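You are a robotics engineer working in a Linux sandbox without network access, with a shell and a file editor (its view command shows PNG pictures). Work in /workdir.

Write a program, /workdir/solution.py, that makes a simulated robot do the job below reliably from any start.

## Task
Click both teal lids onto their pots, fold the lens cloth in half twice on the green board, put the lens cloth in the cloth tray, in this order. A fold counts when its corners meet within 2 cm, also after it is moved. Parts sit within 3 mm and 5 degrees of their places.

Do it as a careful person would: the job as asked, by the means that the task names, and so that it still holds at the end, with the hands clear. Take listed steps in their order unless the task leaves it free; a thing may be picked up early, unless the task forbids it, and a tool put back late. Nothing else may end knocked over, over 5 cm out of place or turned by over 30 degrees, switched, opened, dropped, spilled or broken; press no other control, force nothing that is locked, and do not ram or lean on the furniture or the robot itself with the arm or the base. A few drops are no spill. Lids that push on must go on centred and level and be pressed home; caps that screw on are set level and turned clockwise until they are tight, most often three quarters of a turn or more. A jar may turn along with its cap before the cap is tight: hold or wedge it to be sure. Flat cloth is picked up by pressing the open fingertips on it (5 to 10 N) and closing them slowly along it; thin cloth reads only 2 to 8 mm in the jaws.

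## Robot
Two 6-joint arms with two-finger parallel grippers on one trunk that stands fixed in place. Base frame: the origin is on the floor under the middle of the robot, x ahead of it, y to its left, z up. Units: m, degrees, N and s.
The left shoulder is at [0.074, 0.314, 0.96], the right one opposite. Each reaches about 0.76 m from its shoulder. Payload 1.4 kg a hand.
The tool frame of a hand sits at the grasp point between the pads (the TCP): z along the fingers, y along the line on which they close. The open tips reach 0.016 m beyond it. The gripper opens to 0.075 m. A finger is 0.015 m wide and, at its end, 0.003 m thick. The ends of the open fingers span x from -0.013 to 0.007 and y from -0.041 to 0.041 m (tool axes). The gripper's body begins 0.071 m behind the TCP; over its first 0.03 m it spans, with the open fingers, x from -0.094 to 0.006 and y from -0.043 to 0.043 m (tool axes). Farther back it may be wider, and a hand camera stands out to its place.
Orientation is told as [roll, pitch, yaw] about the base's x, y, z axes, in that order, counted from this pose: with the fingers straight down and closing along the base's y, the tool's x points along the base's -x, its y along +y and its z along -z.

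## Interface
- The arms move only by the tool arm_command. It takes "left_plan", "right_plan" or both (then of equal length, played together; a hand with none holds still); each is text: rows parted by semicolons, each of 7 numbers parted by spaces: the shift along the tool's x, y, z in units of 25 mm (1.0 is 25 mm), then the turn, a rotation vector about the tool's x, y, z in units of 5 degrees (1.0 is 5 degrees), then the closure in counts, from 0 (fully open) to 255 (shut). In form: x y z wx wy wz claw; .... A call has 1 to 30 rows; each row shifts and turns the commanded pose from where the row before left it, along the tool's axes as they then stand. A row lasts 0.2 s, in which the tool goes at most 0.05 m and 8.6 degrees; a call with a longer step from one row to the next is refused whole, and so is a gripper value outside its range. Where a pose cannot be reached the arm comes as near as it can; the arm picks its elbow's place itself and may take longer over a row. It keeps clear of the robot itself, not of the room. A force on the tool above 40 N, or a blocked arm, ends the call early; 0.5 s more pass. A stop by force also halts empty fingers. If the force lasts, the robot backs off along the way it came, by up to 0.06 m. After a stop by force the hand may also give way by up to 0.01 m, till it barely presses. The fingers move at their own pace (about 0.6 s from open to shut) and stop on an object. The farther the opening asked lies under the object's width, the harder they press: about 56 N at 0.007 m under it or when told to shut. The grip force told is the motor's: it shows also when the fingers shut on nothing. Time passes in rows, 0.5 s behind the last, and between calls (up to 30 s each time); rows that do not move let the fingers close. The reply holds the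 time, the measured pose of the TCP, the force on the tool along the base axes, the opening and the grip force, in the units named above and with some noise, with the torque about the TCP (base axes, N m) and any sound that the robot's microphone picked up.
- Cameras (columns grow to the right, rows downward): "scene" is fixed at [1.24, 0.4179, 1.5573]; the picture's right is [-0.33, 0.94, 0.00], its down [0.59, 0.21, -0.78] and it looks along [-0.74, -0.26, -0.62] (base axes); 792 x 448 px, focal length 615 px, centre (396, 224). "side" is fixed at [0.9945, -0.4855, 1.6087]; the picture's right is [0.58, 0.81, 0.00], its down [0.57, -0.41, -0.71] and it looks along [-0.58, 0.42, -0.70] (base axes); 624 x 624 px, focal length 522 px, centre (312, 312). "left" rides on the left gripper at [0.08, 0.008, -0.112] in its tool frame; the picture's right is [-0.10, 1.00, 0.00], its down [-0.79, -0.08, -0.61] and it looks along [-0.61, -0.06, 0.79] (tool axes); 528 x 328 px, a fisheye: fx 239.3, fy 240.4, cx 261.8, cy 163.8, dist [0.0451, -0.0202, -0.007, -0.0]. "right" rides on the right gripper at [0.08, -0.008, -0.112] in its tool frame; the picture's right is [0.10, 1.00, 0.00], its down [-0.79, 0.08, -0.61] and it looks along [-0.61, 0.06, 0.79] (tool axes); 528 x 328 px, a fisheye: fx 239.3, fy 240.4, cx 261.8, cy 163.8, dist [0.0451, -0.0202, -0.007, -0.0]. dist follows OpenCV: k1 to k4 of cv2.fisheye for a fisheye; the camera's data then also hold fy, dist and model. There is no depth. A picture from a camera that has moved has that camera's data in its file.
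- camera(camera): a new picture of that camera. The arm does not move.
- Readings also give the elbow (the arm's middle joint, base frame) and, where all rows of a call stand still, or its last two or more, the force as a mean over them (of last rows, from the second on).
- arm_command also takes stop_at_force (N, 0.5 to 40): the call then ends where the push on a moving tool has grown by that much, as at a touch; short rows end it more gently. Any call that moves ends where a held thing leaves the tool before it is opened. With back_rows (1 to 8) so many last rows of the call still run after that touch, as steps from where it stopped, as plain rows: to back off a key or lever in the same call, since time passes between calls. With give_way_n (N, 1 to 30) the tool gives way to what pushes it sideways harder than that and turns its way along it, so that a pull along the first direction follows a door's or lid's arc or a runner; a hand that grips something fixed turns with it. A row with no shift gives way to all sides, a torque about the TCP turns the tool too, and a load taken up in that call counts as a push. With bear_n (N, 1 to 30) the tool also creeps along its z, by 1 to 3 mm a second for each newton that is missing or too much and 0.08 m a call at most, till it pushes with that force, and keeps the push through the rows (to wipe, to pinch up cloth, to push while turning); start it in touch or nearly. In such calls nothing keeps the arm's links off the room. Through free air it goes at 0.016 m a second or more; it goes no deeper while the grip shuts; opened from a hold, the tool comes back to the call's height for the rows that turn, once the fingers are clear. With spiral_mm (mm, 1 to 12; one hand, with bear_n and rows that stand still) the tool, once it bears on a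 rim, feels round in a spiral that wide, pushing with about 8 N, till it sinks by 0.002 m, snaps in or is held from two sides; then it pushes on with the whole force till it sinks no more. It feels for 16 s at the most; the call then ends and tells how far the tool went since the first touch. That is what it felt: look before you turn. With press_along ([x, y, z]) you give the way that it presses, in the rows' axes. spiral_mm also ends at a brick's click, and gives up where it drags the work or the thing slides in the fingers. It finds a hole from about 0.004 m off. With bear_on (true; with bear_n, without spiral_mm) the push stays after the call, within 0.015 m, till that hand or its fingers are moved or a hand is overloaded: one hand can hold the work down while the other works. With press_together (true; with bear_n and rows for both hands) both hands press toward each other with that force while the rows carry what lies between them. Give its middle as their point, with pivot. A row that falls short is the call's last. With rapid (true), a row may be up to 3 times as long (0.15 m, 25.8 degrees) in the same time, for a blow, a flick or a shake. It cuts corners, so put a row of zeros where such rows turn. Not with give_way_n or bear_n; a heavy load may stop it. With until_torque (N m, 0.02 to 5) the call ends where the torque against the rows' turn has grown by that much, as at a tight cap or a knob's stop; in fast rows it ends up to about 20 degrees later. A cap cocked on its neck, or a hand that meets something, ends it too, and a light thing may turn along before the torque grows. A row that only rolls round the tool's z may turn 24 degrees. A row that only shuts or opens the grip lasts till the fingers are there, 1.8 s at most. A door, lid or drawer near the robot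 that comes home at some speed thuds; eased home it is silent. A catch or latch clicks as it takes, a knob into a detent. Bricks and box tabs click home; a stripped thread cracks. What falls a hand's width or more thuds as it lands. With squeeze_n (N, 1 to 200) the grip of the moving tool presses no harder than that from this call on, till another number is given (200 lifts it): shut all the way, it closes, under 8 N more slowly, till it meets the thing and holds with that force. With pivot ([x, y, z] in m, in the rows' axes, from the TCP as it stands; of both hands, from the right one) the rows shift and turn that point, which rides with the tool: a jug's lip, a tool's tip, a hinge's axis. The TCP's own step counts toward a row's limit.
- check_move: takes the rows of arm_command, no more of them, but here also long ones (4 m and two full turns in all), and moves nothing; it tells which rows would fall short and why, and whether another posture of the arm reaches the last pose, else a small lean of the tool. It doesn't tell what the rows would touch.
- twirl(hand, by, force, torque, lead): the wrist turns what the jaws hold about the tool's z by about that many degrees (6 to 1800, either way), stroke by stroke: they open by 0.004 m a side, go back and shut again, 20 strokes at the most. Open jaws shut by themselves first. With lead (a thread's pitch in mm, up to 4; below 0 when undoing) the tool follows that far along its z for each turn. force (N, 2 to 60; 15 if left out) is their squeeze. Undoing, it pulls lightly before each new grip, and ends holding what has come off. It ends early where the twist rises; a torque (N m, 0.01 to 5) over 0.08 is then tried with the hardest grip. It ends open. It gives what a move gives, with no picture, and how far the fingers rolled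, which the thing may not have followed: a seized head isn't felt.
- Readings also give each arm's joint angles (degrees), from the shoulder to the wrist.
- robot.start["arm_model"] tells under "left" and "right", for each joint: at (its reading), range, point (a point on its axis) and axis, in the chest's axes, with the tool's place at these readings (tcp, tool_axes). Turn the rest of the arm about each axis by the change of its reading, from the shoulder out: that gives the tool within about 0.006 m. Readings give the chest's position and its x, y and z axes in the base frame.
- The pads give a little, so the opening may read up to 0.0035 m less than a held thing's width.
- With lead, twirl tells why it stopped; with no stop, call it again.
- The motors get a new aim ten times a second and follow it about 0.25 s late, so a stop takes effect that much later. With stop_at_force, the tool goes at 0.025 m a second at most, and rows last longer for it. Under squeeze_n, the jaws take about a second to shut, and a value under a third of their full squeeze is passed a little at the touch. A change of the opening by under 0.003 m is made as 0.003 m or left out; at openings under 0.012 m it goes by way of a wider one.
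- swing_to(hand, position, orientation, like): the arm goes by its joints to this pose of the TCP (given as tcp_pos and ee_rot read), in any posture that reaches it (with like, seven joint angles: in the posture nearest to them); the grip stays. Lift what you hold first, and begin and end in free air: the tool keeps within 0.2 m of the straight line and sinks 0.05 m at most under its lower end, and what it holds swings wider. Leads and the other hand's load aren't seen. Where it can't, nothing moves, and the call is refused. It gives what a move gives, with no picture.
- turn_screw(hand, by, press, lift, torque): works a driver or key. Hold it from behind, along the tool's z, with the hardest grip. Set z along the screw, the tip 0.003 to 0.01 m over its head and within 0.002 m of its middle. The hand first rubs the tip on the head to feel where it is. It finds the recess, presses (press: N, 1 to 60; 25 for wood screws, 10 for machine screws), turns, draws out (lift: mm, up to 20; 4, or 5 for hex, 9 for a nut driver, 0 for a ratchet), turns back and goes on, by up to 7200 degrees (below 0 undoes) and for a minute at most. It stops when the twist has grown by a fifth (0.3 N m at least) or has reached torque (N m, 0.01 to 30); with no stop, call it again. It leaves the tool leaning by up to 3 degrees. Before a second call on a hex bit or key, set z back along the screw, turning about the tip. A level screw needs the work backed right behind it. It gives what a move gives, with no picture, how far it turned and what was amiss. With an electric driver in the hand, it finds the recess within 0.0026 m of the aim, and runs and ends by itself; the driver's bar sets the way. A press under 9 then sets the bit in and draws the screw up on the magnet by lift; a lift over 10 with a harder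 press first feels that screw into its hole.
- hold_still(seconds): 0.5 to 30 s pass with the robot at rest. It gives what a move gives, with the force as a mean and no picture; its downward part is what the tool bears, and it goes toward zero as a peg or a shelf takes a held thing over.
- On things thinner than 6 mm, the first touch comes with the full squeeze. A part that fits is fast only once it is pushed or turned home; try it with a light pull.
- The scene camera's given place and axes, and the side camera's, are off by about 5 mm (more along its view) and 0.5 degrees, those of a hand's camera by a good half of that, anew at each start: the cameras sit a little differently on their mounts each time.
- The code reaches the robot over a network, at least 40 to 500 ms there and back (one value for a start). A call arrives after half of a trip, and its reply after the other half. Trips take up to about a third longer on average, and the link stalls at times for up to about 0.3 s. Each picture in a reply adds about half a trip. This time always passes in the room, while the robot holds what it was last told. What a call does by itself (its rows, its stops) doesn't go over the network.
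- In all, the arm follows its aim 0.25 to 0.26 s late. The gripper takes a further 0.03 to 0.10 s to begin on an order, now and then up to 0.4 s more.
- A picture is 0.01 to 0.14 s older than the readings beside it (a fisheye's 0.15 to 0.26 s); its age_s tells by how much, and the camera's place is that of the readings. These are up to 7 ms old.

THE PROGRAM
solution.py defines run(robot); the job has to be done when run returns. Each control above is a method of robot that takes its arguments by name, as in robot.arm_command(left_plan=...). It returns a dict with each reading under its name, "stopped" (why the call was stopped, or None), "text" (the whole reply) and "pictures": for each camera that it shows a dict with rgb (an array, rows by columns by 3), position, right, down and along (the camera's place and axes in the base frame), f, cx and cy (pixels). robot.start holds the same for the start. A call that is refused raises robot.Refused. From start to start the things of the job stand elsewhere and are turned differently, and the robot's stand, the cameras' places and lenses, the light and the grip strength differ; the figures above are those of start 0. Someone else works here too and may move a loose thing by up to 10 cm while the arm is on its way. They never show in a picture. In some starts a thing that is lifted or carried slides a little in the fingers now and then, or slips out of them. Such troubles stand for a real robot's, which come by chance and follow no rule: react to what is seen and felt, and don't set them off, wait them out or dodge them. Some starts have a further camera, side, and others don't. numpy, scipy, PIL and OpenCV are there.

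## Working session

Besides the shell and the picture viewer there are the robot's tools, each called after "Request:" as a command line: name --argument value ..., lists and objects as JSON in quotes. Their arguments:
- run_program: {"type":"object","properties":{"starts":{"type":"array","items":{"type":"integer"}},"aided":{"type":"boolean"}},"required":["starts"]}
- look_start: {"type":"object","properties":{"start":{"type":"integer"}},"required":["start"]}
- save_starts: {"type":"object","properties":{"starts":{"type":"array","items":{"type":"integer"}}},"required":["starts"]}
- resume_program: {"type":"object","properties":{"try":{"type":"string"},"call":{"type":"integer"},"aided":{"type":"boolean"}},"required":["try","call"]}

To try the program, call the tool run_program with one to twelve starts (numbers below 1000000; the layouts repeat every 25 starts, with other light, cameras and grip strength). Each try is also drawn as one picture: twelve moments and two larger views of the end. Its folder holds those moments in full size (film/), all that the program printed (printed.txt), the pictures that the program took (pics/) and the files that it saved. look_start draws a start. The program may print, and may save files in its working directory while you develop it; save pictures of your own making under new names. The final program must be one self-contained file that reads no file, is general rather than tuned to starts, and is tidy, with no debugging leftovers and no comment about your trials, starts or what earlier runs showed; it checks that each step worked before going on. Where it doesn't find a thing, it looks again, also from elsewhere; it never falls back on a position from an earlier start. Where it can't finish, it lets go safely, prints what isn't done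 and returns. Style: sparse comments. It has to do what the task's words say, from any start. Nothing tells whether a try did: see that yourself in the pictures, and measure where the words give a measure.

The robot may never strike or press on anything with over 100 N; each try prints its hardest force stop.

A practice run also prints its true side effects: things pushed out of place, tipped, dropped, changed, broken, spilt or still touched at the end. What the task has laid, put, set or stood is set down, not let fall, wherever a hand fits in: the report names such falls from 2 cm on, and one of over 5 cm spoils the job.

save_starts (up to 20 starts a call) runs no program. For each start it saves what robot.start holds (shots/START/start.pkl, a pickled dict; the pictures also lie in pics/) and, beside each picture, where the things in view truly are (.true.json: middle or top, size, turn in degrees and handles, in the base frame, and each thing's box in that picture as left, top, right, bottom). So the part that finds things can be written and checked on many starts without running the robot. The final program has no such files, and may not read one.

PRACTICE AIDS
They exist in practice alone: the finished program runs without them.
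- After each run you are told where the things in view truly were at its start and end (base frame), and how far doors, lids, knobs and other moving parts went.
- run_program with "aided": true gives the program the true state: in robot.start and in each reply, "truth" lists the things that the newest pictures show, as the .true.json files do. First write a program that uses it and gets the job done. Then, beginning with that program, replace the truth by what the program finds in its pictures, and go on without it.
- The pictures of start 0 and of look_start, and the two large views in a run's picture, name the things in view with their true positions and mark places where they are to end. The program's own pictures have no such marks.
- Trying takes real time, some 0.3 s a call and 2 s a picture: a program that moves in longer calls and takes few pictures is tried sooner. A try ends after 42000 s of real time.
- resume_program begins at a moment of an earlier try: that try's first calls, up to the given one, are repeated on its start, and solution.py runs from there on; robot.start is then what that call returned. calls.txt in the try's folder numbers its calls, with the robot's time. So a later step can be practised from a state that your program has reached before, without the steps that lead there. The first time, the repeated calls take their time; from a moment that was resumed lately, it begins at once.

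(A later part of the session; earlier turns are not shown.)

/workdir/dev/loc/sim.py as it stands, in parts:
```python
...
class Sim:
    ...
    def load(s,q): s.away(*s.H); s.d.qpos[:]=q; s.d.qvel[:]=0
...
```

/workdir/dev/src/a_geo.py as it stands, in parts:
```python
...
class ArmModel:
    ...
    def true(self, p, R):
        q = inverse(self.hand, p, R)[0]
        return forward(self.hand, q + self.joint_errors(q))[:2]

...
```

```bash
cd /workdir/dev; python3 st.py '(quarter|hang|tray|laid|faces|STOP|half)' 130 | grep -E '^130_(0|3|4|12|15|20|21) ' | cut -c1-200 | sed -e 's/ wx\[[^]]*\] wy\[[^]]*\]//' -e 's/ open [0-9.]*//' 
```

```text
130_0 [104] t206 half box[160, 329] at[-45, -29] yaw1 rag4 jut 14 pairs [-15, -17, -6] [-1, -3, 1] span 301 top 13
130_0 [117] t226    faces z 5 [2, -2, 0] w 0.0018
130_0 [127] t240 laid off [0, 0] reach 140 GAP 22 rel[[9,3],[-9,-6],[0,-4],[0,7]] top 22 r:w0.0018
130_0 [136] t254    tray by scene [-10, 5] by hand [-13, 2]
130_0 [141] t265 quarter box[159, 165] at[-53, -121] yaw2 rag3 jut 23 GAP 22 rel[[8,4],[-11,-5],[1,-5],[2,6]] top 18
130_0 [155] t286    faces z 5 [1, -2, 0] w 0.0038
130_0 [168] t306 hang GAP 48 rel[[0,8,-7],[25,-9,-2],[-18,0,17],[-7,0,-9]] top 213 r:w0.0036
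130_0 [179] t328 hang GAP 151 rel[[-15,3,40],[-2,35,29],[32,-44,-96],[-15,6,27]] top 155 l:w0.0022
130_0 [182] t332 hang GAP 202 rel[[37,52,21],[33,17,-4],[-74,-109,-31],[5,40,14]] top 70 l:w0.0022
130_0 [184] t334 hang GAP 237 rel[[47,57,14],[21,17,-3],[-94,-132,-10],[26,59,0]] top 43 l:w0.0022
130_0 [187] t337 laid [62, 1] GAP 232 rel[[45,50],[24,19],[-96,-131],[27,61]] top 36 l:w0.0022
130_0 [194] t350 tray box[181, 174] at[-76, 571] yaw5 rag31 in tray [-3, -20] truly [22, -14] GAP 247 rel[[56,58],[19,15],[-100,-134],[24,61]] top 34
130_3 [52] t102 STOP stopped in row 3 (right hand): the held thing left the tool; the commanded pose is now the [0.0]
130_3 [96] t184 half box[160, 327] at[-27, -34] yaw-1 rag2 jut 17 pairs [1, -3, 1] [-5, -4, 1] span 312 top 11
130_3 [109] t205    faces z 6 [1, 1, 0] w 0.002
130_3 [118] t219 laid off [-1, -1] reach 138 GAP 13 rel[[4,-1],[2,5],[-2,-4],[-4,0]] top 23 r:w0.002
130_3 [127] t235    tray by scene [16, 6] by hand [-2, 0]
130_3 [132] t246 quarter box[157, 162] at[-32, -119] yaw1 rag1 jut 20 GAP 11 rel[[2,-1],[1,5],[0,-5],[-3,1]] top 12
130_3 [145] t267    faces z 5 [2, -1, -1] w 0.0072
130_3 [158] t290 hang GAP 55 rel[[-2,10,-2],[26,-18,-14],[-17,4,13],[-8,4,4]] top 210 r:w0.0027
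130_3 [168] t313 hang GAP 216 rel[[-28,23,44],[108,-40,-113],[-45,1,36],[-36,17,34]] top 160 l:w0.0022
130_3 [170] t316 hang GAP 85 rel[[6,19,19],[13,-40,-42],[-19,5,12],[1,16,10]] top 63 l:w0.0022
130_3 [172] t318 hang GAP 70 rel[[14,17,13],[-10,-37,-24],[-13,6,9],[10,13,3]] top 31 l:w0.0022
130_3 [175] t322 laid [62, 3] GAP 71 rel[[15,20],[-13,-38],[-13,2],[11,16]] top 30 l:w0.0022
130_3 [182] t335 tray box[173, 144] at[-59, 563] yaw-6 rag18 in tray [12, -6] truly [6, -16] GAP 74 rel[[20,18],[-29,-36],[1,3],[7,15]] top 30
130_4 [103] t210 half box[160, 321] at[-22, -32] yaw1 rag3 jut 13 pairs [3, -2, -6] [-1, -1, 10] span 305 top 13
130_4 [116] t228    faces z 5 [0, 0, 0] w 0.002
130_4 [126] t240 laid off [5, -2] reach 139 GAP 21 rel[[0,0],[1,5],[1,-5],[-2,0]] top 30 r:w0.002
130_4 [135] t254    tray by scene [1, 1] by hand [4, -2]
130_4 [140] t264 quarter box[160, 157] at[-13, -115] yaw-0 rag2 jut 14 GAP 12 rel[[-1,-1],[0,5],[0,-5],[1,1]] top 11
130_4 [154] t283    faces z 4 [0, 1, 0] w 0.0068
130_4 [166] t301 hang GAP 47 rel[[4,-9,-6],[12,-11,-10],[-13,18,17],[-3,2,-2]] top 218 r:w0.0068
130_4 [176] t322 hang GAP 185 rel[[28,19,-68],[58,-35,-60],[-63,-2,75],[-22,18,53]] top 151 l:w0.0017
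130_4 [179] t325 hang GAP 72 rel[[-30,23,-15],[3,-33,-20],[17,1,35],[10,9,1]] top 51 l:w0.0017
130_4 [181] t326 hang GAP 83 rel[[-41,22,-3],[-23,-43,-7],[32,3,17],[32,18,-6]] top 28 l:w0.0017
130_4 [184] t329 laid [60, 2] GAP 90 rel[[-41,22],[-27,-45],[32,4],[37,19]] top 25 l:w0.0017
130_4 [191] t341 tray box[173, 142] at[-54, 571] yaw-8 rag27 in tray [-24, 4] truly [-27, 2] GAP 91 rel[[-41,22],[-28,-46],[36,3],[33,21]] top 23
130_12 [90] t172 half box[159, 330] at[-69, -30] yaw-0 rag3 jut 15 pairs [-1, -4, 1] [-1, -4, 0] span 313 top 11
130_12 [104] t194    faces z 5 [1, -1, 0] w 0.002
130_12 [114] t208 laid off [-1, -2] reach 141 GAP 38 rel[[10,2],[10,9],[5,-10],[-26,-1]] top 21 r:w0.002
130_12 [123] t223    tray by scene [-1, -2] by hand [-1, -2]
130_12 [128] t234 quarter box[156, 166] at[-76, -120] yaw2 rag4 jut 23 GAP 38 rel[[10,3],[10,10],[6,-12],[-26,0]] top 17
130_12 [142] t256    faces z 5 [0, 0, 0] w 0.0094
130_12 [154] t276 hang GAP 43 rel[[4,5,-7],[16,1,-12],[-11,8,22],[-9,-13,-4]] top 222 r:w0.0043
130_12 [165] t299 hang GAP 36 rel[[-3,3,2],[1,12,-1],[9,-13,15],[-6,-2,-16]] top 157 l:w0.0023
130_12 [168] t303 hang GAP 43 rel[[-6,9,4],[26,1,-6],[-9,-17,13],[-11,7,-11]] top 72 l:w0.0023
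130_12 [170] t305 hang GAP 36 rel[[1,9,6],[16,5,-11],[-4,-19,8],[-13,5,-2]] top 40 l:w0.0023
130_12 [173] t308 laid [63, 4] GAP 38 rel[[3,7],[13,12],[-6,-20],[-10,1]] top 35 l:w0.0023
130_12 [180] t322 tray box[167, 146] at[-108, 503] yaw16 rag10 in tray [13, 0] truly [13, -5] GAP 36 rel[[1,7],[8,14],[5,-22],[-14,0]] top 30
130_15 [91] t169 half box[160, 332] at[-68, -31] yaw-1 rag3 jut 17 pairs [0, -2, 0] [1, -3, -8] span 315 top 13
130_15 [104] t188    faces z 6 [-1, 0, -1] w 0.002
130_15 [114] t201 laid off [5, -3] reach 137 GAP 30 rel[[1,9],[0,10],[-1,-10],[-1,-9]] top 31 r:w0.0019
130_15 [123] t215    tray by scene [4, 1] by hand [-2, 1]
130_15 [128] t225 quarter box[162, 169] at[-56, -120] yaw-3 rag2 jut 25 GAP 29 rel[[-1,11],[-2,11],[1,-12],[2,-9]] top 19
130_15 [141] t244    faces z 5 [1, 1, -1] w 0.0049
130_15 [151] t262 hang GAP 49 rel[[6,-3,-11],[6,-14,-17],[-12,11,20],[0,6,9]] top 213 r:w0.0046
130_15 [162] t282 hang GAP 260 rel[[53,-81,-72],[22,-100,-85],[-39,86,80],[-35,94,78]] top 156 l:w0.0019
130_15 [165] t286 hang GAP 218 rel[[-11,-84,-32],[-42,-100,-33],[23,89,34],[29,96,30]] top 57 l:w0.0019
130_15 [168] t288 hang GAP 243 rel[[-33,-85,-18],[-74,-105,-15],[51,91,18],[56,99,15]] top 38 l:w0.0019
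130_15 [171] t291 laid [61, 0] GAP 248 rel[[-35,-84],[-81,-105],[54,91],[62,97]] top 39 l:w0.0019
130_15 [178] t304 tray box[132, 257] at[-85, 497] yaw-47 rag17 in tray [-43, -47] truly [-49, -51] GAP 252 rel[[-45,-79],[-92,-97],[59,89],[78,88]] top 34
130_20 [83] t149 half box[160, 315] at[-67, -31] yaw-0 rag3 jut 8 pairs [2, -1, 0] [2, -3, 4] span 313 top 10
130_20 [96] t168    faces z 7 [0, -1, 0] w 0.0018
130_20 [106] t181 laid off [1, -2] reach 143 GAP 25 rel[[4,-3],[1,1],[-3,-5],[-1,7]] top 25 r:w0.0018
130_20 [115] t195    tray by scene [-10, 20] by hand [-10, 8]
130_20 [120] t205 quarter box[159, 154] at[-69, -116] yaw1 rag2 jut 13 GAP 16 rel[[3,-2],[0,1],[-3,-5],[0,6]] top 12
130_20 [133] t224    faces z 6 [0, 1, -1] w 0.0038
130_20 [146] t243 hang GAP 60 rel[[7,-2,-6],[30,7,-3],[-27,0,12],[-11,-5,-2]] top 215 r:w0.0036
130_20 [157] t264 hang GAP 158 rel[[-19,11,36],[56,-15,-101],[-17,-4,36],[-20,8,30]] top 159 l:w0.0022
130_20 [161] t267 hang GAP 103 rel[[19,20,11],[-47,-46,-33],[13,6,17],[16,19,6]] top 58 l:w0.0022
130_20 [164] t270 hang GAP 132 rel[[29,23,5],[-77,-52,-9],[25,8,4],[23,21,1]] top 28 l:w0.0022
130_20 [167] t273 laid [60, 1] GAP 134 rel[[30,24],[-80,-53],[24,9],[25,20]] top 26 l:w0.0022
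130_20 [174] t285 tray box[158, 168] at[-112, 552] yaw17 rag13 in tray [1, 5] truly [7, -15] GAP 136 rel[[32,24],[-80,-53],[22,9],[25,20]] top 27
130_21 [101] t198 half box[159, 320] at[-71, -31] yaw0 rag7 jut 11 pairs [1, -2, 0] [1, -6, 7] span 314 top 10
130_21 [115] t218    faces z 6 [0, -4, -1] w 0.0018
130_21 [124] t231 laid off [2, -2] reach 135 GAP 36 rel[[3,7],[2,10],[-3,-18],[-3,1]] top 26 r:w0.0018
130_21 [133] t245    tray by scene [11, -6] by hand [2, -15]
130_21 [138] t256 quarter box[156, 165] at[-57, -120] yaw-2 rag2 jut 22 GAP 27 rel[[4,6],[2,8],[-4,-13],[-2,-1]] top 16
130_21 [152] t276    faces z 6 [1, -3, -1] w 0.0095
130_21 [164] t296 hang GAP 51 rel[[9,-2,-13],[9,-5,-16],[-15,7,27],[-2,-1,3]] top 215 r:w0.0033
130_21 [174] t317 hang GAP 43 rel[[2,14,0],[2,17,-6],[4,-23,9],[-7,-9,-3]] top 154 l:w0.0024
130_21 [178] t321 hang GAP 42 rel[[-1,15,-2],[14,14,-5],[0,-23,7],[-13,-6,-1]] top 52 l:w0.0022
130_21 [182] t325 hang GAP 43 rel[[1,17,1],[16,17,-4],[-1,-20,6],[-15,-14,-3]] top 40 l:w0.0024
130_21 [185] t328 laid [60, 1] GAP 41 rel[[1,17],[14,16],[-1,-20],[-14,-14]] top 39 l:w0.0024
130_21 [192] t342 tray box[196, 167] at[-44, 502] yaw-4 rag14 in tray [-19, -19] truly [-5, -9] GAP 41 rel[[1,13],[4,16],[-1,-23],[-3,-6]] top 37
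```

```bash
cd /workdir/dev; grep -n "^def \|^class " src/g_s.py src/e_q.py src/e_q_old.py src/g_var.py src/g_t1.py | cut -c1-150; for f in f_old4 f_old6; do echo "== $f"; sed -n '/def put_away/,$p' src/$f.py | cut -c1-170; done; python3 - <<'E'
import pickle,json,glob
t=json.load(open(glob.glob('/workdir/shots/3/pics/*scene*.true.json')[0]))
for x in (t if isinstance(t,list) else t.get('things',t)):
    if 'cloth' in x['name']: print({k:v for k,v in x.items() if k!='box'})
E
```

```text
src/g_s.py:2:def corners(cl,t,cams=('scene',)):
src/g_s.py:5:def scoop3(cl,h,edge,out,yaw,inner=.05,gap=.008,force=5,stack=.006,n=5,pics=True):
src/g_s.py:14:def slay(cl,h='right',inner=.05,dx=0,y0=-.12,over=.015,**k):
src/g_s.py:27:def rolled(h,p,yaw,roll,tilt=None):
src/g_s.py:31:def flip(cl,h='right',s=-1,inner=.05,dx=0,roll=50,**k):
src/g_s.py:43:def near_test(cl):
src/g_s.py:51:def drape2(cl,h,s,yaw,end,length=.15,run=.22,roll=30):
src/g_s.py:59:def redo(cl,h,s,inner=.05,dx=0,**k):
src/g_s.py:63:def up(cl,h):
src/g_s.py:65:def halve2(cl,aside,crease=.41):
src/g_s.py:76:def faces(cl,h,s,x,roll=45,w=.03,pics=True):
src/g_s.py:84:def flip2(cl,h='right',s=-1,dx=0,roll=45,back=45):
src/g_s.py:95:def reheld(cl):
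src/g_s.py:97:def fwd(cl,inset=.035,w=.04):
src/g_s.py:108:def pairs(cl):
src/g_s.py:110:def lays(cl,profiles,n=4,aside=-.038,stretch=.008):
src/g_s.py:122:def shake(cl,d,n=3,hold=1):
src/g_s.py:128:def shakes(cl):
src/g_s.py:134:def relay(cl,over=.016,crease=.40):
src/g_s.py:145:def flip3(cl,names,h='right',s=-1,dx=0,step=.02,release=True):
src/g_s.py:157:def flip4(cl,variants,h='right',s=-1,dx=0,step=.02,release=True):
src/g_s.py:170:def push(cl,h='right',s=1,w=.06,over=.011,yaw=90,force=2,n=3,dx=0):
src/g_s.py:181:def xfer(cl,h,side,inner=.028,along=0,end=(-.13,.05),run=.22,yaw=None,roll=30,pics=True,**k):
src/g_s.py:197:def spade(cl,h,side,along=0,roll=45,w=.035,force=3,path=((.008,0),(.016,0),(.024,0)),yaw=None,box=None,close=True):
src/g_s.py:215:def sweep(cl,h,along=0,roll=18,w=.07,force=5,gap=.004,n=4,pics=True,extra=0):
src/g_s.py:228:def away(cl,h,yaw,end,run=.2,L=.125,roll=30,pics=('scene',),top=.19):
src/g_s.py:238:def totray(cl,h='left',**k):
src/g_s.py:241:def trials(cl,L):
src/g_s.py:249:def lifted(cl,h,z=.04):
src/g_s.py:251:def side_gap(cl,h,yaw):
src/g_s.py:256:def sweep2(cl,h,along=.03,roll=13,w=.075,force=7,gap=.002,n=6,pics=True):
src/g_s.py:272:def totray2(cl,h='left',top=.2,**k):
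src/g_s.py:275:def layin(cl,h='left',roll=0,z=.015,w=.075,shift=.0,run=.2,L=.12,top=.2,tray=((.461,.348),7),along=.02,n=6):
src/g_s.py:283:def drag(cl,h='left',along=.045,inner=.04,over=.011,rise=.012,**k):
src/g_s.py:294:def lay2(cl,h,T,along,roll=40,z=.012,run=.2,L=.16,top=.22):
src/g_s.py:302:def p2(cl,h='left',dx=.02):
src/g_s.py:305:def rol(h,p,yaw,roll,tilt=5):
src/g_s.py:308:def faces2(cl,x,tilt=5,roll=45,w=.03,rise=.014,pics=True):
src/g_s.py:316:def flip5(cl,dx=0,over=.011,path='chord'):
src/g_s.py:329:def take2(cl,b,dx=-.03,tilt=45):
src/g_s.py:333:def endbox(cl):
src/g_s.py:335:def flip6(cl,dx=0,over=.012,path='chord'):
src/g_s.py:347:def take3(cl,b,dx=0,tilt=5):
src/g_s.py:352:def hand_over(cl,tR=20,tL=78,pics=('scene','side')):
src/g_s.py:366:def hold(p,yaw,roll,tL=78):
src/g_s.py:369:def lay3(cl,T,pics=('scene',)):
src/g_s.py:376:def p3(cl,tilt=20):
src/g_s.py:382:def lay4(cl,T,s=1,pics=('scene',),r0=20,r1=0,y=0):
src/e_q.py:1:def true_box(cl):
src/e_q.py:4:def edge_near(cl,h,point,out,reach=.04):
src/e_q.py:8:def seen_box(cl):
src/e_q.py:10:def ask(cl,G,w=.04):
src/e_q.py:18:def shut(arms,hands,force=7):
src/e_q.py:24:def saddle(cl,b,P,end=.13,H=.18,pull=.004,tilts=(38,22),low=.01):
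src/e_q.py:31:def toe(arms,h):
src/e_q.py:33:def edge_from(cl,h,out,pics=True):
src/e_q.py:37:def land(cl,h,p,R,force=3):
src/e_q.py:40:def rise(cl,h,r=.009):
src/e_q.py:42:def under(cl,b,strip=.007,inset=.003,tilt=22,w=.04,off=0):
src/e_q.py:53:def centre(cl,b,inset=.004,tilt=38,w=.04,off=0,yaw=0):
src/e_q.py:59:def corners(cl,t,b=None):
src/e_q.py:61:def tent(cl,b,P,end=(.03,.1),H=.2,tilt=22,turn=0,way=90,low=.012,run=.26,pics=1):
src/e_q.py:67:def edge_line(cl,h,out,pics=True,drop=0):
src/e_q.py:72:def stair(cl,b,drag=.01,x=-.02,tilt=22,w=.06):
src/e_q.py:79:def strip(cl,b,inset=.0035,tilt=22,w=.04,off=0):
src/e_q.py:86:def at_crease(cl,b,h='right',inset=.004,tilt=10,w=.045,off=0,force=8):
src/e_q.py:91:def tent_c(cl,b,P,h='right',end=(-.1,.1),H=.2,tilt=10,pitch=0,low=.012,run=.26,back=0):
src/e_q.py:97:def diamond(cl,b,P,h='right',end=(-.05,.13),H=.245,tilt=30,pitch=45,low=.012,run=.31,pull=0,shake=0,pics=1):
src/e_q.py:105:def prime(cl,b,P,h='right',tilt=10,up=.04,w=.03):
src/e_q.py:109:def on_ridge(cl,b,P,h='right',tilt=22,inset=.012,w=.055,force=0,high=.006,twist=0):
src/e_q.py:115:def crease(cl,b,h='right',inset=.005,tilt=3,w=.045,off=0,force=8):
src/e_q.py:128:def straddle(cl,b,P,h='right',tilt=10,inset=.06,w=.04,stages=((.021,.015),(.011,0))):
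src/e_q.py:134:def lay2(cl,b,P,h='right',end=(-.01,.1),H=.19,tilt=10,run=.25,low=.012,roll=0,back=.03,w=.018,pics=1):
src/e_q.py:140:def scoop(cl,T,force=12,pre=.005,gain=.8,pics=True,gap=.012,last=.014,steps=3):
src/e_q.py:163:def true_tray(cl):
src/e_q.py:165:def to_tray(cl,b,P,tray,h='left',H=.19,tilt=15,run=.25,low=.012,roll=32,w=.014,end=.06,dx=0):
src/e_q_old.py:1:def true_box(cl):
src/e_q_old.py:4:def edge_near(cl,h,point,out,reach=.04):
src/e_q_old.py:8:def scoop(cl,T,force=12,pre=.005,gain=.8,pics=True,gap=.012,last=.014,steps=3):
src/e_q_old.py:31:def vee(cl,pts,span,yaws,tilt=38,**k):
src/e_q_old.py:37:def mline(P): return (P['left']+P['right'])/2,bearing(P['left']-P['right'])%360,norm(P['left']-P['right'])
src/e_q_old.py:38:def orbit(cl,inner=.024,linner=.022,turn=-90,end=-.13,pull=.002,off=0):
src/e_q_old.py:46:def ends(cl,inner=.024,linner=.022,near=.016):
src/e_q_old.py:50:def direct(cl,pull=.002,near=.016,high=.125,land=.016,**k):
src/e_q_old.py:55:def slay(cl,pull=.002,near=.02,**k):
src/e_q_old.py:62:def seen_box(cl):
src/e_q_old.py:64:def rehang(cl,h='right',side=1,go=1,end=.1,inner=.034,tilt=15,H=.18,x=-.05,shake=0,opening=.03,roll=0,pics=1):
src/e_q_old.py:74:def ridge(cl,h,xy,yaw,tilt,width=.045,force=10):
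src/e_q_old.py:81:def mid2(cl,turn=-90,twist=0,off=0,inner=.036,inset=.008,pull=.006,H=.18,lw=.045):
src/e_q_old.py:94:def rl(h,p,yaw,roll,tilt):
src/e_q_old.py:97:def flip3(cl,h='right',end=1,x=.035,high=.12,tilt=15,land=.03,roll=45,inner=.036,low=.014,sweep=(.02,-.045)):
src/e_q_old.py:104:def slay1(cl,h='right',x=.02,tilt=15,inner=.036,land=.032):
src/e_q_old.py:112:def faces(cl,b,roll=56,w=.024,x=0,path=((.005,.001),(.009,.008),(.011,.016),(.022,.018)),pics=True):
src/e_q_old.py:123:def flip(cl,b,P,roll=56,end_roll=-45,x=0,land=.018,low=.014,high=.135,stops=(2,4,6,8)):
src/e_q_old.py:129:def hard(cl,forces=(20,32),tilt=20):
src/e_q_old.py:135:def rolled(p,yaw,tilt,roll,axis=None):
src/e_q_old.py:137:def ask(cl,G,w=.04):
src/e_q_old.py:145:def scan(cl):
src/e_q_old.py:156:def shut(arms,hands,force=7):
src/e_q_old.py:162:def under(cl,b,drag=.012,inset=.004,tilt=25,w=.04,off=0,pics=True):
src/e_q_old.py:172:def centre(cl,b,inset=.005,tilt=38,w=.04,off=0,yaw=0,pics=True):
src/e_q_old.py:177:def saddle(cl,b,P,end=.13,H=.18,pull=.004,tilts=(38,25),low=.01):
src/e_q_old.py:183:def scan(cl):
src/e_q_old.py:197:def scan(cl):
src/g_var.py:2:class Var(Cloth):
src/g_var.py:19:def Q(cl,half=True):
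src/g_t1.py:2:def scoop2(cl,h,edge,out,yaw,inner=.056,gap=.008,force=5,stack=.005,n=5,pics=True):
src/g_t1.py:11:def T1(cl):
== f_old4
    def put_away(self):
        arms, hand = self.arms, "left"
        tray = search(arms, hand, LEFT_PLACES[::-1], find_tray, "the cloth tray")
        box = Box(self.see(hand).rim, self.board.yaw)
        note(self, 'quarter', boxinfo(self, box))  # DEBUG
        closeups(self, box)  # DEBUG
        arms.swing({hand: (*leaning(hand, at(box.place((0, 0.065)), BOARD_Z + 0.08), box.yaw, 10), 0.047)})
        box = Box(self.see_again(hand).rim, self.board.yaw)
        log(self, boxinfo(self, box))  # DEBUG
        if np.abs(2 * box.half - SIDE / 2).max() > 0.03 or box.ragged > 0.016:
            raise Slip("the second fold is uneven")
        self.scoop(box)
        self.check()
        self.drape(hand, box.yaw, at(tray.place((0.01, 0.045)), tray.floor + 0.014), tray.yaw, 0.26)
        box = Box(self.see(hand).rim, tray.yaw)
        note(self, 'tray', boxinfo(self, box), 'in tray', mm(tray.local(box.centre)))  # DEBUG
        closeups(self, box)  # DEBUG
        arms.park(hand)
== f_old6
    def put_away(self):
        arms, hand = self.arms, "left"
        tray = search(arms, hand, LEFT_PLACES[::-1], find_tray, "the cloth tray")
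        box = Box(self.see(hand).rim, self.board.yaw)
        note(self, 'quarter', boxinfo(self, box))  # DEBUG
        closeups(self, box)  # DEBUG
        arms.swing({hand: (*leaning(hand, at(box.place((0, 0.065)), BOARD_Z + 0.08), box.yaw, 10), 0.047)})
        box = Box(self.see_again(hand).rim, self.board.yaw)
        log(self, boxinfo(self, box))  # DEBUG
        if np.abs(2 * box.half - SIDE / 2).max() > 0.03 or box.ragged > 0.016:
            raise Slip("the second fold is uneven")
        self.scoop(box)
        self.check()
        self.drape(hand, box.yaw, at(tray.place((0.01, 0.045)), tray.floor + 0.014), tray.yaw, 0.26)
        box = Box(self.see(hand).rim, tray.yaw)
        note(self, 'tray', boxinfo(self, box), 'in tray', mm(tray.local(box.centre)))  # DEBUG
        closeups(self, box)  # DEBUG
        arms.park(hand)
{'name': 'lens cloth', 'centre': [0.407, -0.404, 0.773], 'corners': [[0.504, -0.349, 0.755], [0.308, -0.344, 0.751], [0.291, -0.446, 0.763], [0.417, -0.497, 0.761]], 'top_z': 0.822, 'own_corners': [[0.504, -0.349, 0.755], [0.487, -0.452, 0.751], [0.443, -0.432, 0.76], [0.308, -0.344, 0.751]], 'lies_open': 0.25}
{'name': 'cloth tray', 'top': [0.391, 0.478, 0.754], 'size': [0.222, 0.222], 'yaw': -93.0}
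{'name': 'cloth tray', 'centre': [0.391, 0.478, 0.76], 'size': [0.23, 0.23, 0.02], 'yaw': -93.0, 'tilt': 0, 'foot_top_z': [0.75, 0.77]}
```

```bash
cd /workdir/dev; cat v.py | head -60; python3 st.py '(quarter|tray).*GAP' $(seq 86 129) | sed -e 's/ wx\[[^]]*\] wy\[[^]]*\]//' -e 's/box.*GAP/GAP/' -e 's/ rel.*//' | awk '{printf "%s %s %s%s; ", $1,$4,$5,$6}' | cut -c1-3000
```

```text
import os; os.environ.setdefault('MODS','a_geo b_robot c_lids d_see f_cloth')
exec(open('/workdir/dev/dl.py').read())
def pics(run):
    out=[]; f=open(f'/workdir/runs/{run}/pics.pkl','rb')
    while True:
        try: n,c,d=pickle.load(f)
        except Exception: return out
        d['rgb']=cv2.imdecode(d['rgb'],1)[...,::-1].copy(); out.append((n,c,mkview(d)))
def logs(run): return {d['n']:d for d in map(json.loads,open(f'/workdir/runs/{run}/log.jsonl'))}
def boardof(run): return Board(*pickle.load(open(f'/workdir/runs/{run}/board.pkl','rb')))
def rn(a): r,s=a.split('_'); return f'{int(r):03}_start{s}'
if __name__=='__main__':
    # v.py mode cols size RUN_START:n,n,a-b ...   mode: raw | top (cloth map from above) | crop
    mode,cols,S=sys.argv[1],int(sys.argv[2]),int(sys.argv[3]); ims=[]
    for a in sys.argv[4:]:
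        run,ns=a.split(':'); run=rn(run); L=logs(run); B=boardof(run); P=pics(run); want=[]
        for t in ns.split(','):
            if '-' in t: lo,hi=map(int,t.split('-')); want+=[p for p in P if lo<=p[0]<=hi]
            else: want.append([p for p in P if p[0]<=int(t)][-1])
        for n,c,v in want:
            T=[t for t in L[n]['truth'] if t['name']=='lens cloth']; W=float(os.environ.get('W',.5))
            if mode=='raw': im=cv2.resize(v.rgb,None,fx=S/v.width,fy=S/v.width,interpolation=cv2.INTER_AREA)
            elif mode=='top':
                m=T[0]['centre'][:2] if T else B.centre; im,px=topimg(v,m,W/2,z=.762,cell=W/S)
                try:
                    Sh=Shape([cloth_map(v,B)]); cv2.polylines(im,[px(Sh.rim)],True,(0,0,255),1)
                    for t in Sh.tips(): cv2.circle(im,tuple(px(t.place).tolist()),2,(255,255,255),-1)
                except Trouble: pass
                for j,p in enumerate(T[0]['own_corners'] if T else []): w=tuple(px(p).tolist()); cv2.circle(im,w,3,(255,0,0),1); cv2.putText(im,str(j),w,0,.45,(255,0,0),1)
            else:
                cc=np.array(T[0]['centre'])+vec(0,0,.01); u=v.pixel(cc); k=S/(W*v.focal[0]/norm(cc-v.p))
                if c in HANDS: u=v.pixel(v.tool[0]+v.tool[1]@TIP); k=S/float(os.environ.get("PX",400))
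                o=vec(S/2,S*.42); im=cv2.warpAffine(v.rgb,np.c_[k*np.eye(2),o-k*u],(S,int(S*.8)),flags=cv2.INTER_CUBIC)
                for j,p in enumerate(T[0]['own_corners']): w=tuple(np.round((v.pixel(p)-u)*k+o).astype(int).tolist()); cv2.circle(im,w,3,(255,0,0),1); cv2.putText(im,str(j),w,0,.45,(255,0,0),1)
            ims.append(label(im,f'{run[1:].replace("start","")} {n} {c}'))
    grid(ims,min(cols,len(ims)),'/workdir/dev/s1.png')
86_24 quarter GAP23; 86_24 tray GAP27; 90_24 quarter GAP23; 90_24 quarter landed[9,; 90_24 quarter push[-1,; 90_24 quarter push[-2,; 90_24 quarter push[-6,; 90_24 quarter push[-12,; 90_24 quarter push[-19,; 90_24 quarter off[12,; 91_24 quarter GAP23; 91_24 quarter landed[8,; 91_24 quarter push[-19,; 91_24 quarter push[-22,; 91_24 quarter push[-33,; 91_24 quarter push[-42,; 91_24 quarter off[3,; 92_24 quarter GAP23; 92_24 quarter GAP33; 92_24 quarter GAP64; 93_3 quarter GAP75; 94_3 quarter GAP63; 95_3 quarter GAP47; 95_3 quarter GAP142; 96_3 quarter GAP55; 102_24 quarter GAP99; 103_24 quarter GAP194; 104_24 quarter GAP231; 105_24 quarter GAP25; 106_24 quarter GAP55; 107_24 quarter GAP13; 108_24 quarter GAP6; 109_24 quarter GAP6; 109_24 quarter GAP42; 110_24 quarter GAP6; 110_24 quarter GAP113; 111_24 quarter GAP6; 111_24 quarter GAP13; 112_24 quarter GAP6; 112_24 quarter GAP112; 113_24 quarter GAP6; 114_24 quarter GAP6; 115_24 quarter GAP6; 116_24 quarter GAP6; 116_24 quarter GAP305; 117_24 quarter GAP6; 117_24 quarter GAP30; 120_24 quarter GAP6; 120_24 quarter GAP38; 121_24 quarter GAP6; 121_24 quarter GAP17; 122_24 quarter GAP6; 123_24 quarter GAP6; 123_24 quarter GAP26; 124_24 quarter GAP30; 125_24 quarter GAP6; 125_24 quarter GAP13; 125_24 quarter GAP13; 126_24 quarter GAP31; 127_24 quarter GAP6; 128_24 over trayGAP; 128_24 tray GAP37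; 129_24 over trayGAP; 129_24 tray GAP10; 
```

```bash
cd /workdir/dev; for r in 109 110 111 112 113 114 115 116 121 125; do echo "== $r $(grep -h 'arms,board=begin' /workdir/runs/${r}_start24/*.py 2>/dev/null | sed 's/.*Cloth(arms,board); //' | cut -c1-200)"; sed -e 's/ wx\[[^]]*\] wy\[[^]]*\]//' -e 's/^\[[0-9]*\] t[0-9]* *//' -e 's/ open [0-9.]*//' /workdir/runs/${r}_start24/notes.txt | cut -c1-110 | head -8; done; ls /workdir/runs/109_start24
```

```text
== 109 redo(cl,"right",-1,inner=.05); redo(cl,"right",-1,inner=.05); cl.see("right")
quarter box[160, 162] at[-55, 45] yaw-0 rag3 GAP 6 rel[[0,-3],[-2,2],[2,3],[1,-1]] top 32
scoop [[8,0,7],(4,6,0.049),(9,5,0.0402),(11,4,0.0298),(5,4,0.0202),(-3,4,0.0134),(-1,5,0.0038),(0.0036,7.6)]
hang GAP 92 [[58,198,88],[35,188,56],[48,138,61],[8,151,27]] r:w0.0035 tip[-51, 182, 185]
laid GAP 44 [[17,99,12],[-2,112,10],[34,87,14],[5,105,1]] r:w0.0036 tip[-48, -31, 10]
open GAP 42 [[15,95,3],[-2,113,6],[36,95,4],[5,106,1]] r:w0.0121 tip[-49, -32, 8]
done GAP 42 [[14,93,3],[-2,112,6],[36,95,4],[5,106,1]]
quarter box[159, 166] at[-55, 39] yaw7 rag13 GAP 42 rel[[1,-8],[-15,10],[23,-6],[-8,4]] top 35
scoop [[8,0,7],(3,7,0.049),(6,6,0.04),(10,5,0.0313),(11,4,0.0215),(6,5,0.0122),(-5,5,0.0036),(0.0035,8.5)]
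== 110 redo(cl,"right",1,inner=.05,dx=.02); redo(cl,"right",1,inner=.05,dx=.02); cl.see("right")
quarter box[160, 162] at[-55, 45] yaw-0 rag3 GAP 6 rel[[0,-3],[-2,2],[2,3],[1,-1]] top 32
scoop [[10,1,9],(5,8,0.049),(10,6,0.04),(15,6,0.0313),(12,6,0.0215),(6,6,0.0116),(-4,6,0.003),(0.003,9.7)]
hang GAP 248 [[1,-198,211],[2,-198,200],[2,-188,199],[-15,-67,1]] r:w0.0029 tip[-52, -185, 195]
laid GAP 99 [[-5,26,37],[-3,21,28],[-3,28,22],[-12,-66,0]] r:w0.003 tip[-50, 31, 15]
open GAP 112 [[2,39,22],[-1,40,17],[-10,45,12],[-12,-66,0]] r:w0.0122 tip[-49, 35, 12]
done GAP 113 [[2,42,18],[-1,41,16],[-10,46,11],[-12,-66,0]]
quarter box[136, 203] at[-61, -52] yaw2 rag15 GAP 113 rel[[7,26],[4,25],[-5,30],[-7,-82]] top 40
scoop [[6,0,8],(6,6,0.0491),(10,6,0.0403),(11,5,0.0294),(1,4,0.0226),(-1,4,0.0125),(1,5,0.0041),(0.0026,52.5)]
== 111 push(cl)
quarter box[160, 162] at[-55, 45] yaw-0 rag3 GAP 6 rel[[0,-3],[-2,2],[2,3],[1,-1]] top 32
before GAP 6 [[23,115,4],[21,120,4],[25,121,3],[24,117,1]]
push 0 None tip[-55, -53, 2] GAP 6 [[23,115,4],[21,120,4],[25,121,3],[24,117,1]]
push 22 None tip[-55, -33, 2] GAP 8 [[23,115,4],[21,121,3],[25,122,2],[24,118,1]]
push 43 None tip[-56, -12, 3] GAP 6 [[23,119,3],[22,123,3],[25,123,2],[24,118,1]]
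push 65 None tip[-56, 8, 3] GAP 10 [[25,124,3],[24,127,2],[25,123,2],[24,117,0]]
pushed GAP 13 [[26,129,2],[26,130,1],[25,123,2],[24,117,1]]
quarter box[163, 122] at[-54, 75] yaw-1 rag3 GAP 13 rel[[1,4],[1,5],[0,-2],[-1,-8]] top 30
== 112 xfer(cl,"right",-90,inner=.024,end=(-.05,-.06),yaw=0)
quarter box[160, 162] at[-55, 45] yaw-0 rag3 GAP 6 rel[[0,-3],[-2,2],[2,3],[1,-1]] top 32
scoop [[9,0,6],(1,6,0.0278),(2,5,0.024),(2,5,0.0212),(3,5,0.0151),(4,6,0.0122),(4,7,0.0012),(0.0012,52.0)]
scooped GAP 18 [[20,105,4],[18,121,4],[25,122,4],[24,118,1]] r:w0.0012 tip[-54, -16, 6]
lift GAP 17 [[20,98,3],[18,114,3],[25,114,3],[26,109,1]] r:w0.0012 tip[-66, -1, 68]
hang GAP 112 [[-30,26,47],[5,79,2],[5,77,1],[-68,-5,15]] r:w0.0012 tip[-64, 66, 191]
half GAP 105 [[-58,129,11],[-17,85,2],[-16,88,1],[-114,52,8]] r:w0.0012 tip[-61, 50, 90]
laid GAP 111 [[-56,81,18],[-16,85,1],[-17,88,1],[-120,47,1]] r:w0.0012 tip[-59, -60, 15]
open GAP 112 [[-55,81,18],[-16,85,1],[-16,88,1],[-120,47,1]] r:w0.0137 tip[-58, -59, 15]
== 113 spade(cl,"left",90,along=-.035)
quarter box[161, 163] at[-54, 44] yaw-0 rag3 GAP 6 rel[[0,-3],[-2,2],[2,3],[1,-1]] top 32
tilt -4.0 z [1, 0, 7]
in [[-6, 7], [1, 7], [9, 7], [17, 7]] GAP 6 [[22,114,5],[20,117,3],[23,119,1],[24,116,1]]
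closed GAP 15 [[23,114,16],[19,110,12],[20,119,3],[22,116,1]] l:w0.002 tip[-24, 97, 12]
lift GAP 25 [[15,120,25],[12,116,21],[19,123,2],[23,116,2]] l:w0.002 tip[-31, 102, 23]
== 114 spade(cl,"left",90,along=-.035,roll=9,w=.06,force=7,path=((.008,0),(.016,0),(.024,0),(.032,0)))
quarter box[162, 163] at[-54, 44] yaw-0 rag3 GAP 6 rel[[0,-3],[-2,2],[2,3],[1,-1]] top 32
tilt -22.0 z [-2, 2, 10]
in [[-32, -31], [-1, 13], [-2, 12], [1, 30], [-6, 29]] GAP 6 [[23,115,4],[21,120,3],[25,121,3],[24,117,1]]
closed GAP 8 [[22,124,2],[22,121,2],[25,121,1],[24,117,0]] l:w0.0 tip[-29, 130, 6]
lift GAP 8 [[22,124,2],[22,121,3],[25,121,2],[24,117,0]] l:w0.0 tip[-33, 131, 7]
== 115 spade(cl,"right",90,along=-.035,roll=9,w=.06,force=5,path=((.008,0),(.016,0),(.024,0),(.032,0)))
quarter box[160, 162] at[-55, 45] yaw-0 rag3 GAP 6 rel[[0,-3],[-2,2],[2,3],[1,-1]] top 32
tilt -20.0 z [1, 2, 6]
in [[-18, 4], [-17, 3], [-16, 2], [-11, 2], [-2, 2]] GAP 30 [[26,93,16],[23,118,5],[25,121,4],[24,117,1]]
closed GAP 30 [[23,104,29],[15,112,6],[18,107,1],[12,109,1]] r:w0.0034 tip[-25, 95, 5]
lift GAP 30 [[19,100,44],[10,108,20],[13,102,15],[12,106,19]] r:w0.0034 tip[-30, 92, 21]
== 116 totray(cl,along=.025,roll=20)
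quarter box[161, 163] at[-54, 44] yaw-0 rag3 GAP 6 rel[[0,-3],[-2,2],[2,3],[1,-1]] top 32
closed [-19,[-1,6,70],[-5,7,56],[-11,7,42],[-16,7,27],[-23,7,12],[-28,8,2]] GAP 24 [[21,114,23],[7,115,4],[18,
lift GAP 98 [[10,96,97],[2,101,63],[20,121,4],[21,117,2]] l:w0.0018 tip[-34, 85, 71]
hang GAP 280 [[-22,47,268],[0,90,248],[22,127,4],[22,117,1]] l:w0.0018 tip[-31, 74, 245]
half GAP 288 [[12,493,75],[-10,499,50],[43,230,6],[52,219,15]] l:w0.0018 tip[-42, 490, 74]
laid GAP 300 [[-4,590,12],[-17,595,-7],[48,302,-5],[49,309,-5]] l:w0.0017 tip[-56, 588, 4]
open GAP 305 [[-4,603,10],[-14,601,-7],[48,302,-5],[49,309,-5]] l:w0.0158 tip[-56, 588, 3]
done GAP 305 [[-4,603,10],[-14,601,-7],[48,302,-5],[49,309,-5]]
== 121 xfer(cl,"left",180,inner=.05,along=-.05,end=(-.14,.1),yaw=-90,run=.2,roll=0,stack=.002,force=9,gap=.006,pics=False)
quarter box[161, 163] at[-54, 45] yaw-0 rag2 GAP 6 rel[[0,-3],[-2,2],[2,3],[1,-1]] top 32
scoop [[0,-8,12],(1,12,0.0476),(1,12,0.0374),(0,12,0.0306),(0,12,0.0205),(2,13,0.0121),(6,13,0.0038),(0.0035,9
scooped GAP 6 [[25,115,4],[24,120,3],[25,121,2],[24,117,1]] l:w0.0036 tip[-90, 89, 11]
lift GAP 9 [[36,113,3],[34,118,3],[34,120,2],[28,117,1]] l:w0.0034 tip[-75, 108, 53]
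hang GAP 42 [[34,72,111],[10,72,109],[10,74,105],[-7,79,105]] l:w0.0035 tip[-15, 98, 174]
half GAP 46 [[63,100,1],[43,113,3],[33,111,1],[19,111,1]] l:w0.0034 tip[-45, 109, 74]
laid GAP 15 [[2,139,1],[-6,139,2],[-4,133,2],[-2,125,1]] l:w0.0035 tip[-130, 106, 16]
open GAP 15 [[3,139,1],[-5,140,1],[-4,133,2],[-2,125,1]] l:w0.0142 tip[-134, 107, 13]
== 125 p2(cl)
quarter box[161, 163] at[-54, 44] yaw-0 rag2 GAP 6 rel[[0,-3],[-2,2],[2,3],[1,-1]] top 32
scoop [[0,-10,12],(0,12,0.0406),(1,12,0.0325),(1,12,0.0254),(1,13,0.0182),(1,13,0.0124),(2,13,0.0042),(0.0036,
scooped GAP 6 [[25,115,4],[23,120,3],[25,121,2],[25,117,1]] l:w0.0036 tip[-96, 85, 10]
dragged box[152, 160] at[-50, 100] yaw-26 rag11 GAP 12 [[38,139,3],[37,147,3],[37,148,2],[29,139,1]] l:w0.0025
open GAP 13 [[41,137,2],[39,146,2],[38,148,1],[29,139,1]]
quarter box[153, 162] at[-53, 96] yaw-19 rag8 GAP 13 rel[[4,-6],[2,3],[1,6],[-8,-3]] top 27
done GAP 13 [[41,136,2],[39,145,2],[38,148,1],[29,139,1]]
faces z 7 [3, 1, 0] 0.0
board.pkl
calls.txt
film
film.png
log.jsonl
notes.txt
pics
pics.pkl
printed.txt
solution.py
```

```bash
cd /workdir/dev; sed -n '5,13p;181,214p' src/g_s.py | cut -c1-260; grep -n "def aim" -A8 src/a_geo.py; grep -n "^TIP\|^BASE\|^DOWN\|def with_tip_at" -A1 src/a_geo.py
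```

```text
def scoop3(cl,h,edge,out,yaw,inner=.05,gap=.008,force=5,stack=.006,n=5,pics=True):
    a=cl.arms; O=at(toward(out),0); w=min(inner+gap,.075); z=np.zeros(3); I=at(edge,BOARD_Z)-inner*O; mid=I+O*w/2
    R=rot_exp(np.cross(UP,O)*stack/w)@aim(yaw,least_tilt(h,mid,yaw,5))
    a.swing({h:(*touching(mid+.08*UP,R),w)}); a.go(h,touching(mid+.025*UP,R),rest=1); a.settle({h:touching(mid+.02*UP,R)},.001,2); a.go(h,touching(mid+.004*UP,R),step=.006); a.press({h:-force*UP},pace=2)
    inn=lambda:a.tip(h)@O-a.width(h)/2; i0=inn(); pics and a.look(h); lag=.003; tr=[mm(a.tip(h)-mid)]
    for o in list(np.linspace(w,.013,n+1)[1:])+[0]:
        sh=a.asked[h][1].T@O*(-(a.opening[h]-o)/2-lag)
        st=a.send({h:[(sh,z,a.opening[h]),(z,z,o)]},squeeze_n=200); lag=.8*np.clip(inn()-i0,-.005,.005); tr.append((mm(inn()-i0),mm(a.tip(h)[2]-BOARD_Z),a.width(h))); pics and a.look(h)
    a.grip({h:0}); a.relax(h); tr.append((a.width(h),a.reply[h+'_finger_force'])); cl.held[h]=0.; log(cl,'scoop',str(tr).replace(' ',''))
def xfer(cl,h,side,inner=.028,along=0,end=(-.13,.05),run=.22,yaw=None,roll=30,pics=True,**k):
    """side: outward bearing of the gripped edge relative to the board"""
    a=cl.arms; B=cl.board
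    b=Box(cl.see(h).rim,B.yaw); note(cl,'quarter',boxinfo(cl,b)); out=b.yaw+side; d=toward(side)
    E=b.place(d*b.half+across(d)*along); yaw=b.yaw+(yaw if yaw is not None else side+90)
    scoop3(cl,h,E,out,yaw,inner,pics=pics,**k); corners(cl,'scooped',('scene',h))
    here=cl.toe(h); O=at(toward(out),0); sg=np.sign(np.sin(np.radians(out-yaw))); L=.158-inner/2
    P=lambda p,r=0:rolled(h,p,yaw,-sg*r)
    a.go(h,P(here+.03*UP),P(here+.07*UP-.01*O),step=.015,rest=1); corners(cl,'lift')
    a.go(h,P(here+.12*UP-.04*O),P(here+.19*UP-.08*O),step=.025,rest=3); corners(cl,'hang')
    end=cl.spot(*end,.012); start=end-run*O+(L+.01)*UP
    a.go(h,P(at(start,BOARD_Z+.19)),P(start),step=.03,rest=2)
    a.go(h,*[P(start+(end-start)*t,roll*t) for t in(.25,.5)],step=.025,rest=1); corners(cl,'half')
    a.go(h,*[P(start+(end-start)*t,roll*t) for t in(.75,1)],step=.025,rest=1); corners(cl,'laid')
    a.grip({h:.014},3); corners(cl,'open',()); del cl.held[h]; p,R=a.aimed(h)
    a.go(h,(p-.03*R[:,2],R),step=.01); a.go(h,(p-.03*R[:,2]+.06*UP,R,.04),step=.02); a.park(h); corners(cl,'done'); b=Box(cl.see(h).rim,B.yaw); note(cl,'quarter',boxinfo(cl,b))
def spade(cl,h,side,along=0,roll=45,w=.035,force=3,path=((.008,0),(.016,0),(.024,0)),yaw=None,box=None,close=True):
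    a=cl.arms; B=cl.board
    b=box or Box(cl.see(h).rim,B.yaw); note(cl,'quarter',boxinfo(cl,b)); out=b.yaw+side; d=toward(side)
    E=at(b.place(d*b.half+across(d)*along),BOARD_Z); yaw=b.yaw+(yaw if yaw is not None else side-90); O=at(toward(out),0); sg=np.sign(np.sin(np.radians(out-yaw)))
    def low(inn,z,o=w):
        P,R=rolled(h,E-O*inn+z*UP,yaw,-sg*roll); c=R[:,1]*np.sign(R[2,1]); return P+c*o/2,R,o
    a.swing({h:low(-.02,.09)}); a.go(h,low(-.02,.02),rest=1); a.settle({h:low(-.02,.015)},.001,2); a.go(h,low(-.02,.003),step=.006); a.press({h:-force*UP}); a.look(h)
    R=a.aimed(h)[1]; log(cl,'tilt',np.round(np.degrees(np.arcsin(R[2,0]))),'z',mm((a.pose(h)[0]-low(-.02,0)[0])))
    last=vec(-.02,0); z=np.zeros(3); tr=[]
    for q in ((0,0),)+tuple(path):
        q=vec(*q); v=a.asked[h][1].T@(-O*(q-last)[0]+UP*(q-last)[1]); k=int(np.ceil(norm(v)/.004)); last=q
        st=a.send({h:[(v/k,z,w)]*k+[(z,z,w)]}); e=a.pose(h)[0]-low(0,0)[0]; tr.append(mm([-e@O,e[2]])); a.look(h)
    corners(cl,'in '+str(tr))
    if close:
        c=R[:,1]*np.sign(R[2,1]); v=a.asked[h][1].T@(-c*w/2); n=5
        a.send({h:[(v/n,z,o) for o in np.linspace(w,0,n+1)[1:]]+[(z,z,0.)]*2},squeeze_n=200); a.grip({h:0}); a.relax(h); cl.held[h]=0.; corners(cl,'closed',(h,))
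        p,R=a.aimed(h); a.go(h,(p+.03*UP,R),step=.01,rest=1); corners(cl,'lift',('scene',h))
    return b
98:def aim(yaw, tilt=0.0):
99-    """Tool axes with level jaws, the fingers leaning by tilt from straight down toward yaw."""
100-    return rot_z(yaw) @ rot_y(-tilt) @ DOWN
101-
102-
103-def heading(hand, p):
104-    return bearing(np.asarray(p)[:2] - BASE[hand][:2])
105-
106-
20:BASE = {"left": np.array([0.06, 0.3, 0.96]), "right": np.array([0.06, -0.3, 0.96])}
21-SHOULDER, UPPER_ARM, FOREARM, WRIST, ELBOW_ZERO = 0.02, 0.264, 0.2522, 0.074, 13.77
--
23:TIP = np.array([-0.003, 0.0, 0.016])
24-FULL_WIDTH = 0.075
--
28:DOWN = np.diag([-1.0, 1.0, -1.0])
29-
--
142:def with_tip_at(p, R):
143-    return p - R @ TIP, R
```

```bash
cd /workdir/dev; cat > t54.py <<'E'
import json,glob,numpy as np
for s in range(25):
    t=json.load(open(glob.glob(f'/workdir/shots/{s}/pics/*scene*.true.json')[0])); t=t if isinstance(t,list) else t.get('things',t)
    g=lambda n:[x for x in t if x['name']==n and 'centre' in x and 'size' in x]
    b=g('green board')[0]; h=g('lens pad holder'); tr=g('cloth tray')
    y=(b['yaw']+45)%90-45; c,sn=np.cos(np.radians(y)),np.sin(np.radians(y)); loc=lambda p:np.round((np.array(p[:2])-b['centre'][:2])@np.array([[c,-sn],[sn,c]])*1000).astype(int).tolist()
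    print(s,b['centre'][:2],round(y),'holder',h and (loc(h[0]['centre']),h[0]['size'],round(h[0]['yaw']-y)),'tray',tr and loc(tr[0]['centre']))
print(sorted({x['name'] for x in t}))
E
python3 t54.py
```

```text
0 [0.494, -0.007] -2 holder ([50, 288], [0.14, 0.06, 0.048], -87) tray [-64, 586]
1 [0.519, -0.055] -2 holder ([42, 264], [0.14, 0.06, 0.048], -172) tray [-52, 506]
2 [0.541, 0.052] 1 holder ([35, 257], [0.14, 0.06, 0.048], 6) tray [-62, 514]
3 [0.461, -0.084] -1 holder ([31, 288], [0.14, 0.06, 0.048], -99) tray [-80, 561]
4 [0.468, -0.102] 6 holder ([74, 309], [0.14, 0.06, 0.048], 106) tray [-25, 558]
5 [0.454, -0.082] 5 holder ([52, 299], [0.14, 0.06, 0.048], -102) tray [12, 540]
6 [0.501, -0.119] 1 holder ([68, 282], [0.14, 0.06, 0.048], -131) tray [-43, 510]
7 [0.566, -0.145] -3 holder ([9, 306], [0.14, 0.06, 0.048], -86) tray [-63, 553]
8 [0.514, -0.088] -2 holder ([24, 283], [0.14, 0.06, 0.048], -87) tray [-55, 530]
9 [0.524, -0.128] -1 holder ([18, 281], [0.14, 0.06, 0.048], -89) tray [-55, 559]
10 [0.5, 0.039] -3 holder ([18, 283], [0.14, 0.06, 0.048], -90) tray [-53, 503]
11 [0.504, -0.162] -3 holder ([53, 313], [0.14, 0.06, 0.048], 30) tray [-51, 518]
12 [0.511, -0.067] -7 holder ([4, 301], [0.14, 0.06, 0.048], -71) tray [-123, 500]
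13 [0.518, -0.159] -4 holder ([28, 305], [0.14, 0.06, 0.048], -160) tray [-62, 555]
14 [0.469, -0.078] 4 holder ([57, 318], [0.14, 0.06, 0.048], -96) tray [14, 546]
15 [0.561, -0.125] 0 holder ([64, 300], [0.14, 0.06, 0.048], -124) tray [-41, 539]
16 [0.469, -0.115] 1 holder ([42, 287], [0.14, 0.06, 0.048], 56) tray [-47, 531]
17 [0.567, -0.198] -6 holder ([14, 343], [0.14, 0.06, 0.048], 12) tray [-86, 550]
18 [0.501, -0.021] -3 holder ([16, 277], [0.14, 0.06, 0.048], -85) tray [-38, 533]
19 [0.461, -0.132] -4 holder ([14, 308], [0.14, 0.06, 0.048], -91) tray [-85, 529]
20 [0.52, -0.065] -5 holder ([8, 305], [0.14, 0.06, 0.048], -85) tray [-102, 531]
21 [0.546, -0.179] -3 holder ([31, 285], [0.14, 0.06, 0.048], -81) tray [-27, 515]
22 [0.494, -0.142] 1 holder ([80, 319], [0.14, 0.06, 0.048], 110) tray [-16, 550]
23 [0.446, -0.136] 0 holder ([47, 303], [0.14, 0.06, 0.048], -91) tray [-46, 520]
24 [0.526, -0.183] 0 holder ([44, 277], [0.14, 0.06, 0.048], 37) tray [-65, 531]
['cloth tray', 'green board', 'lens cloth', 'lens pad holder', 'memory chip', 'microchip', 'teal lid']
```

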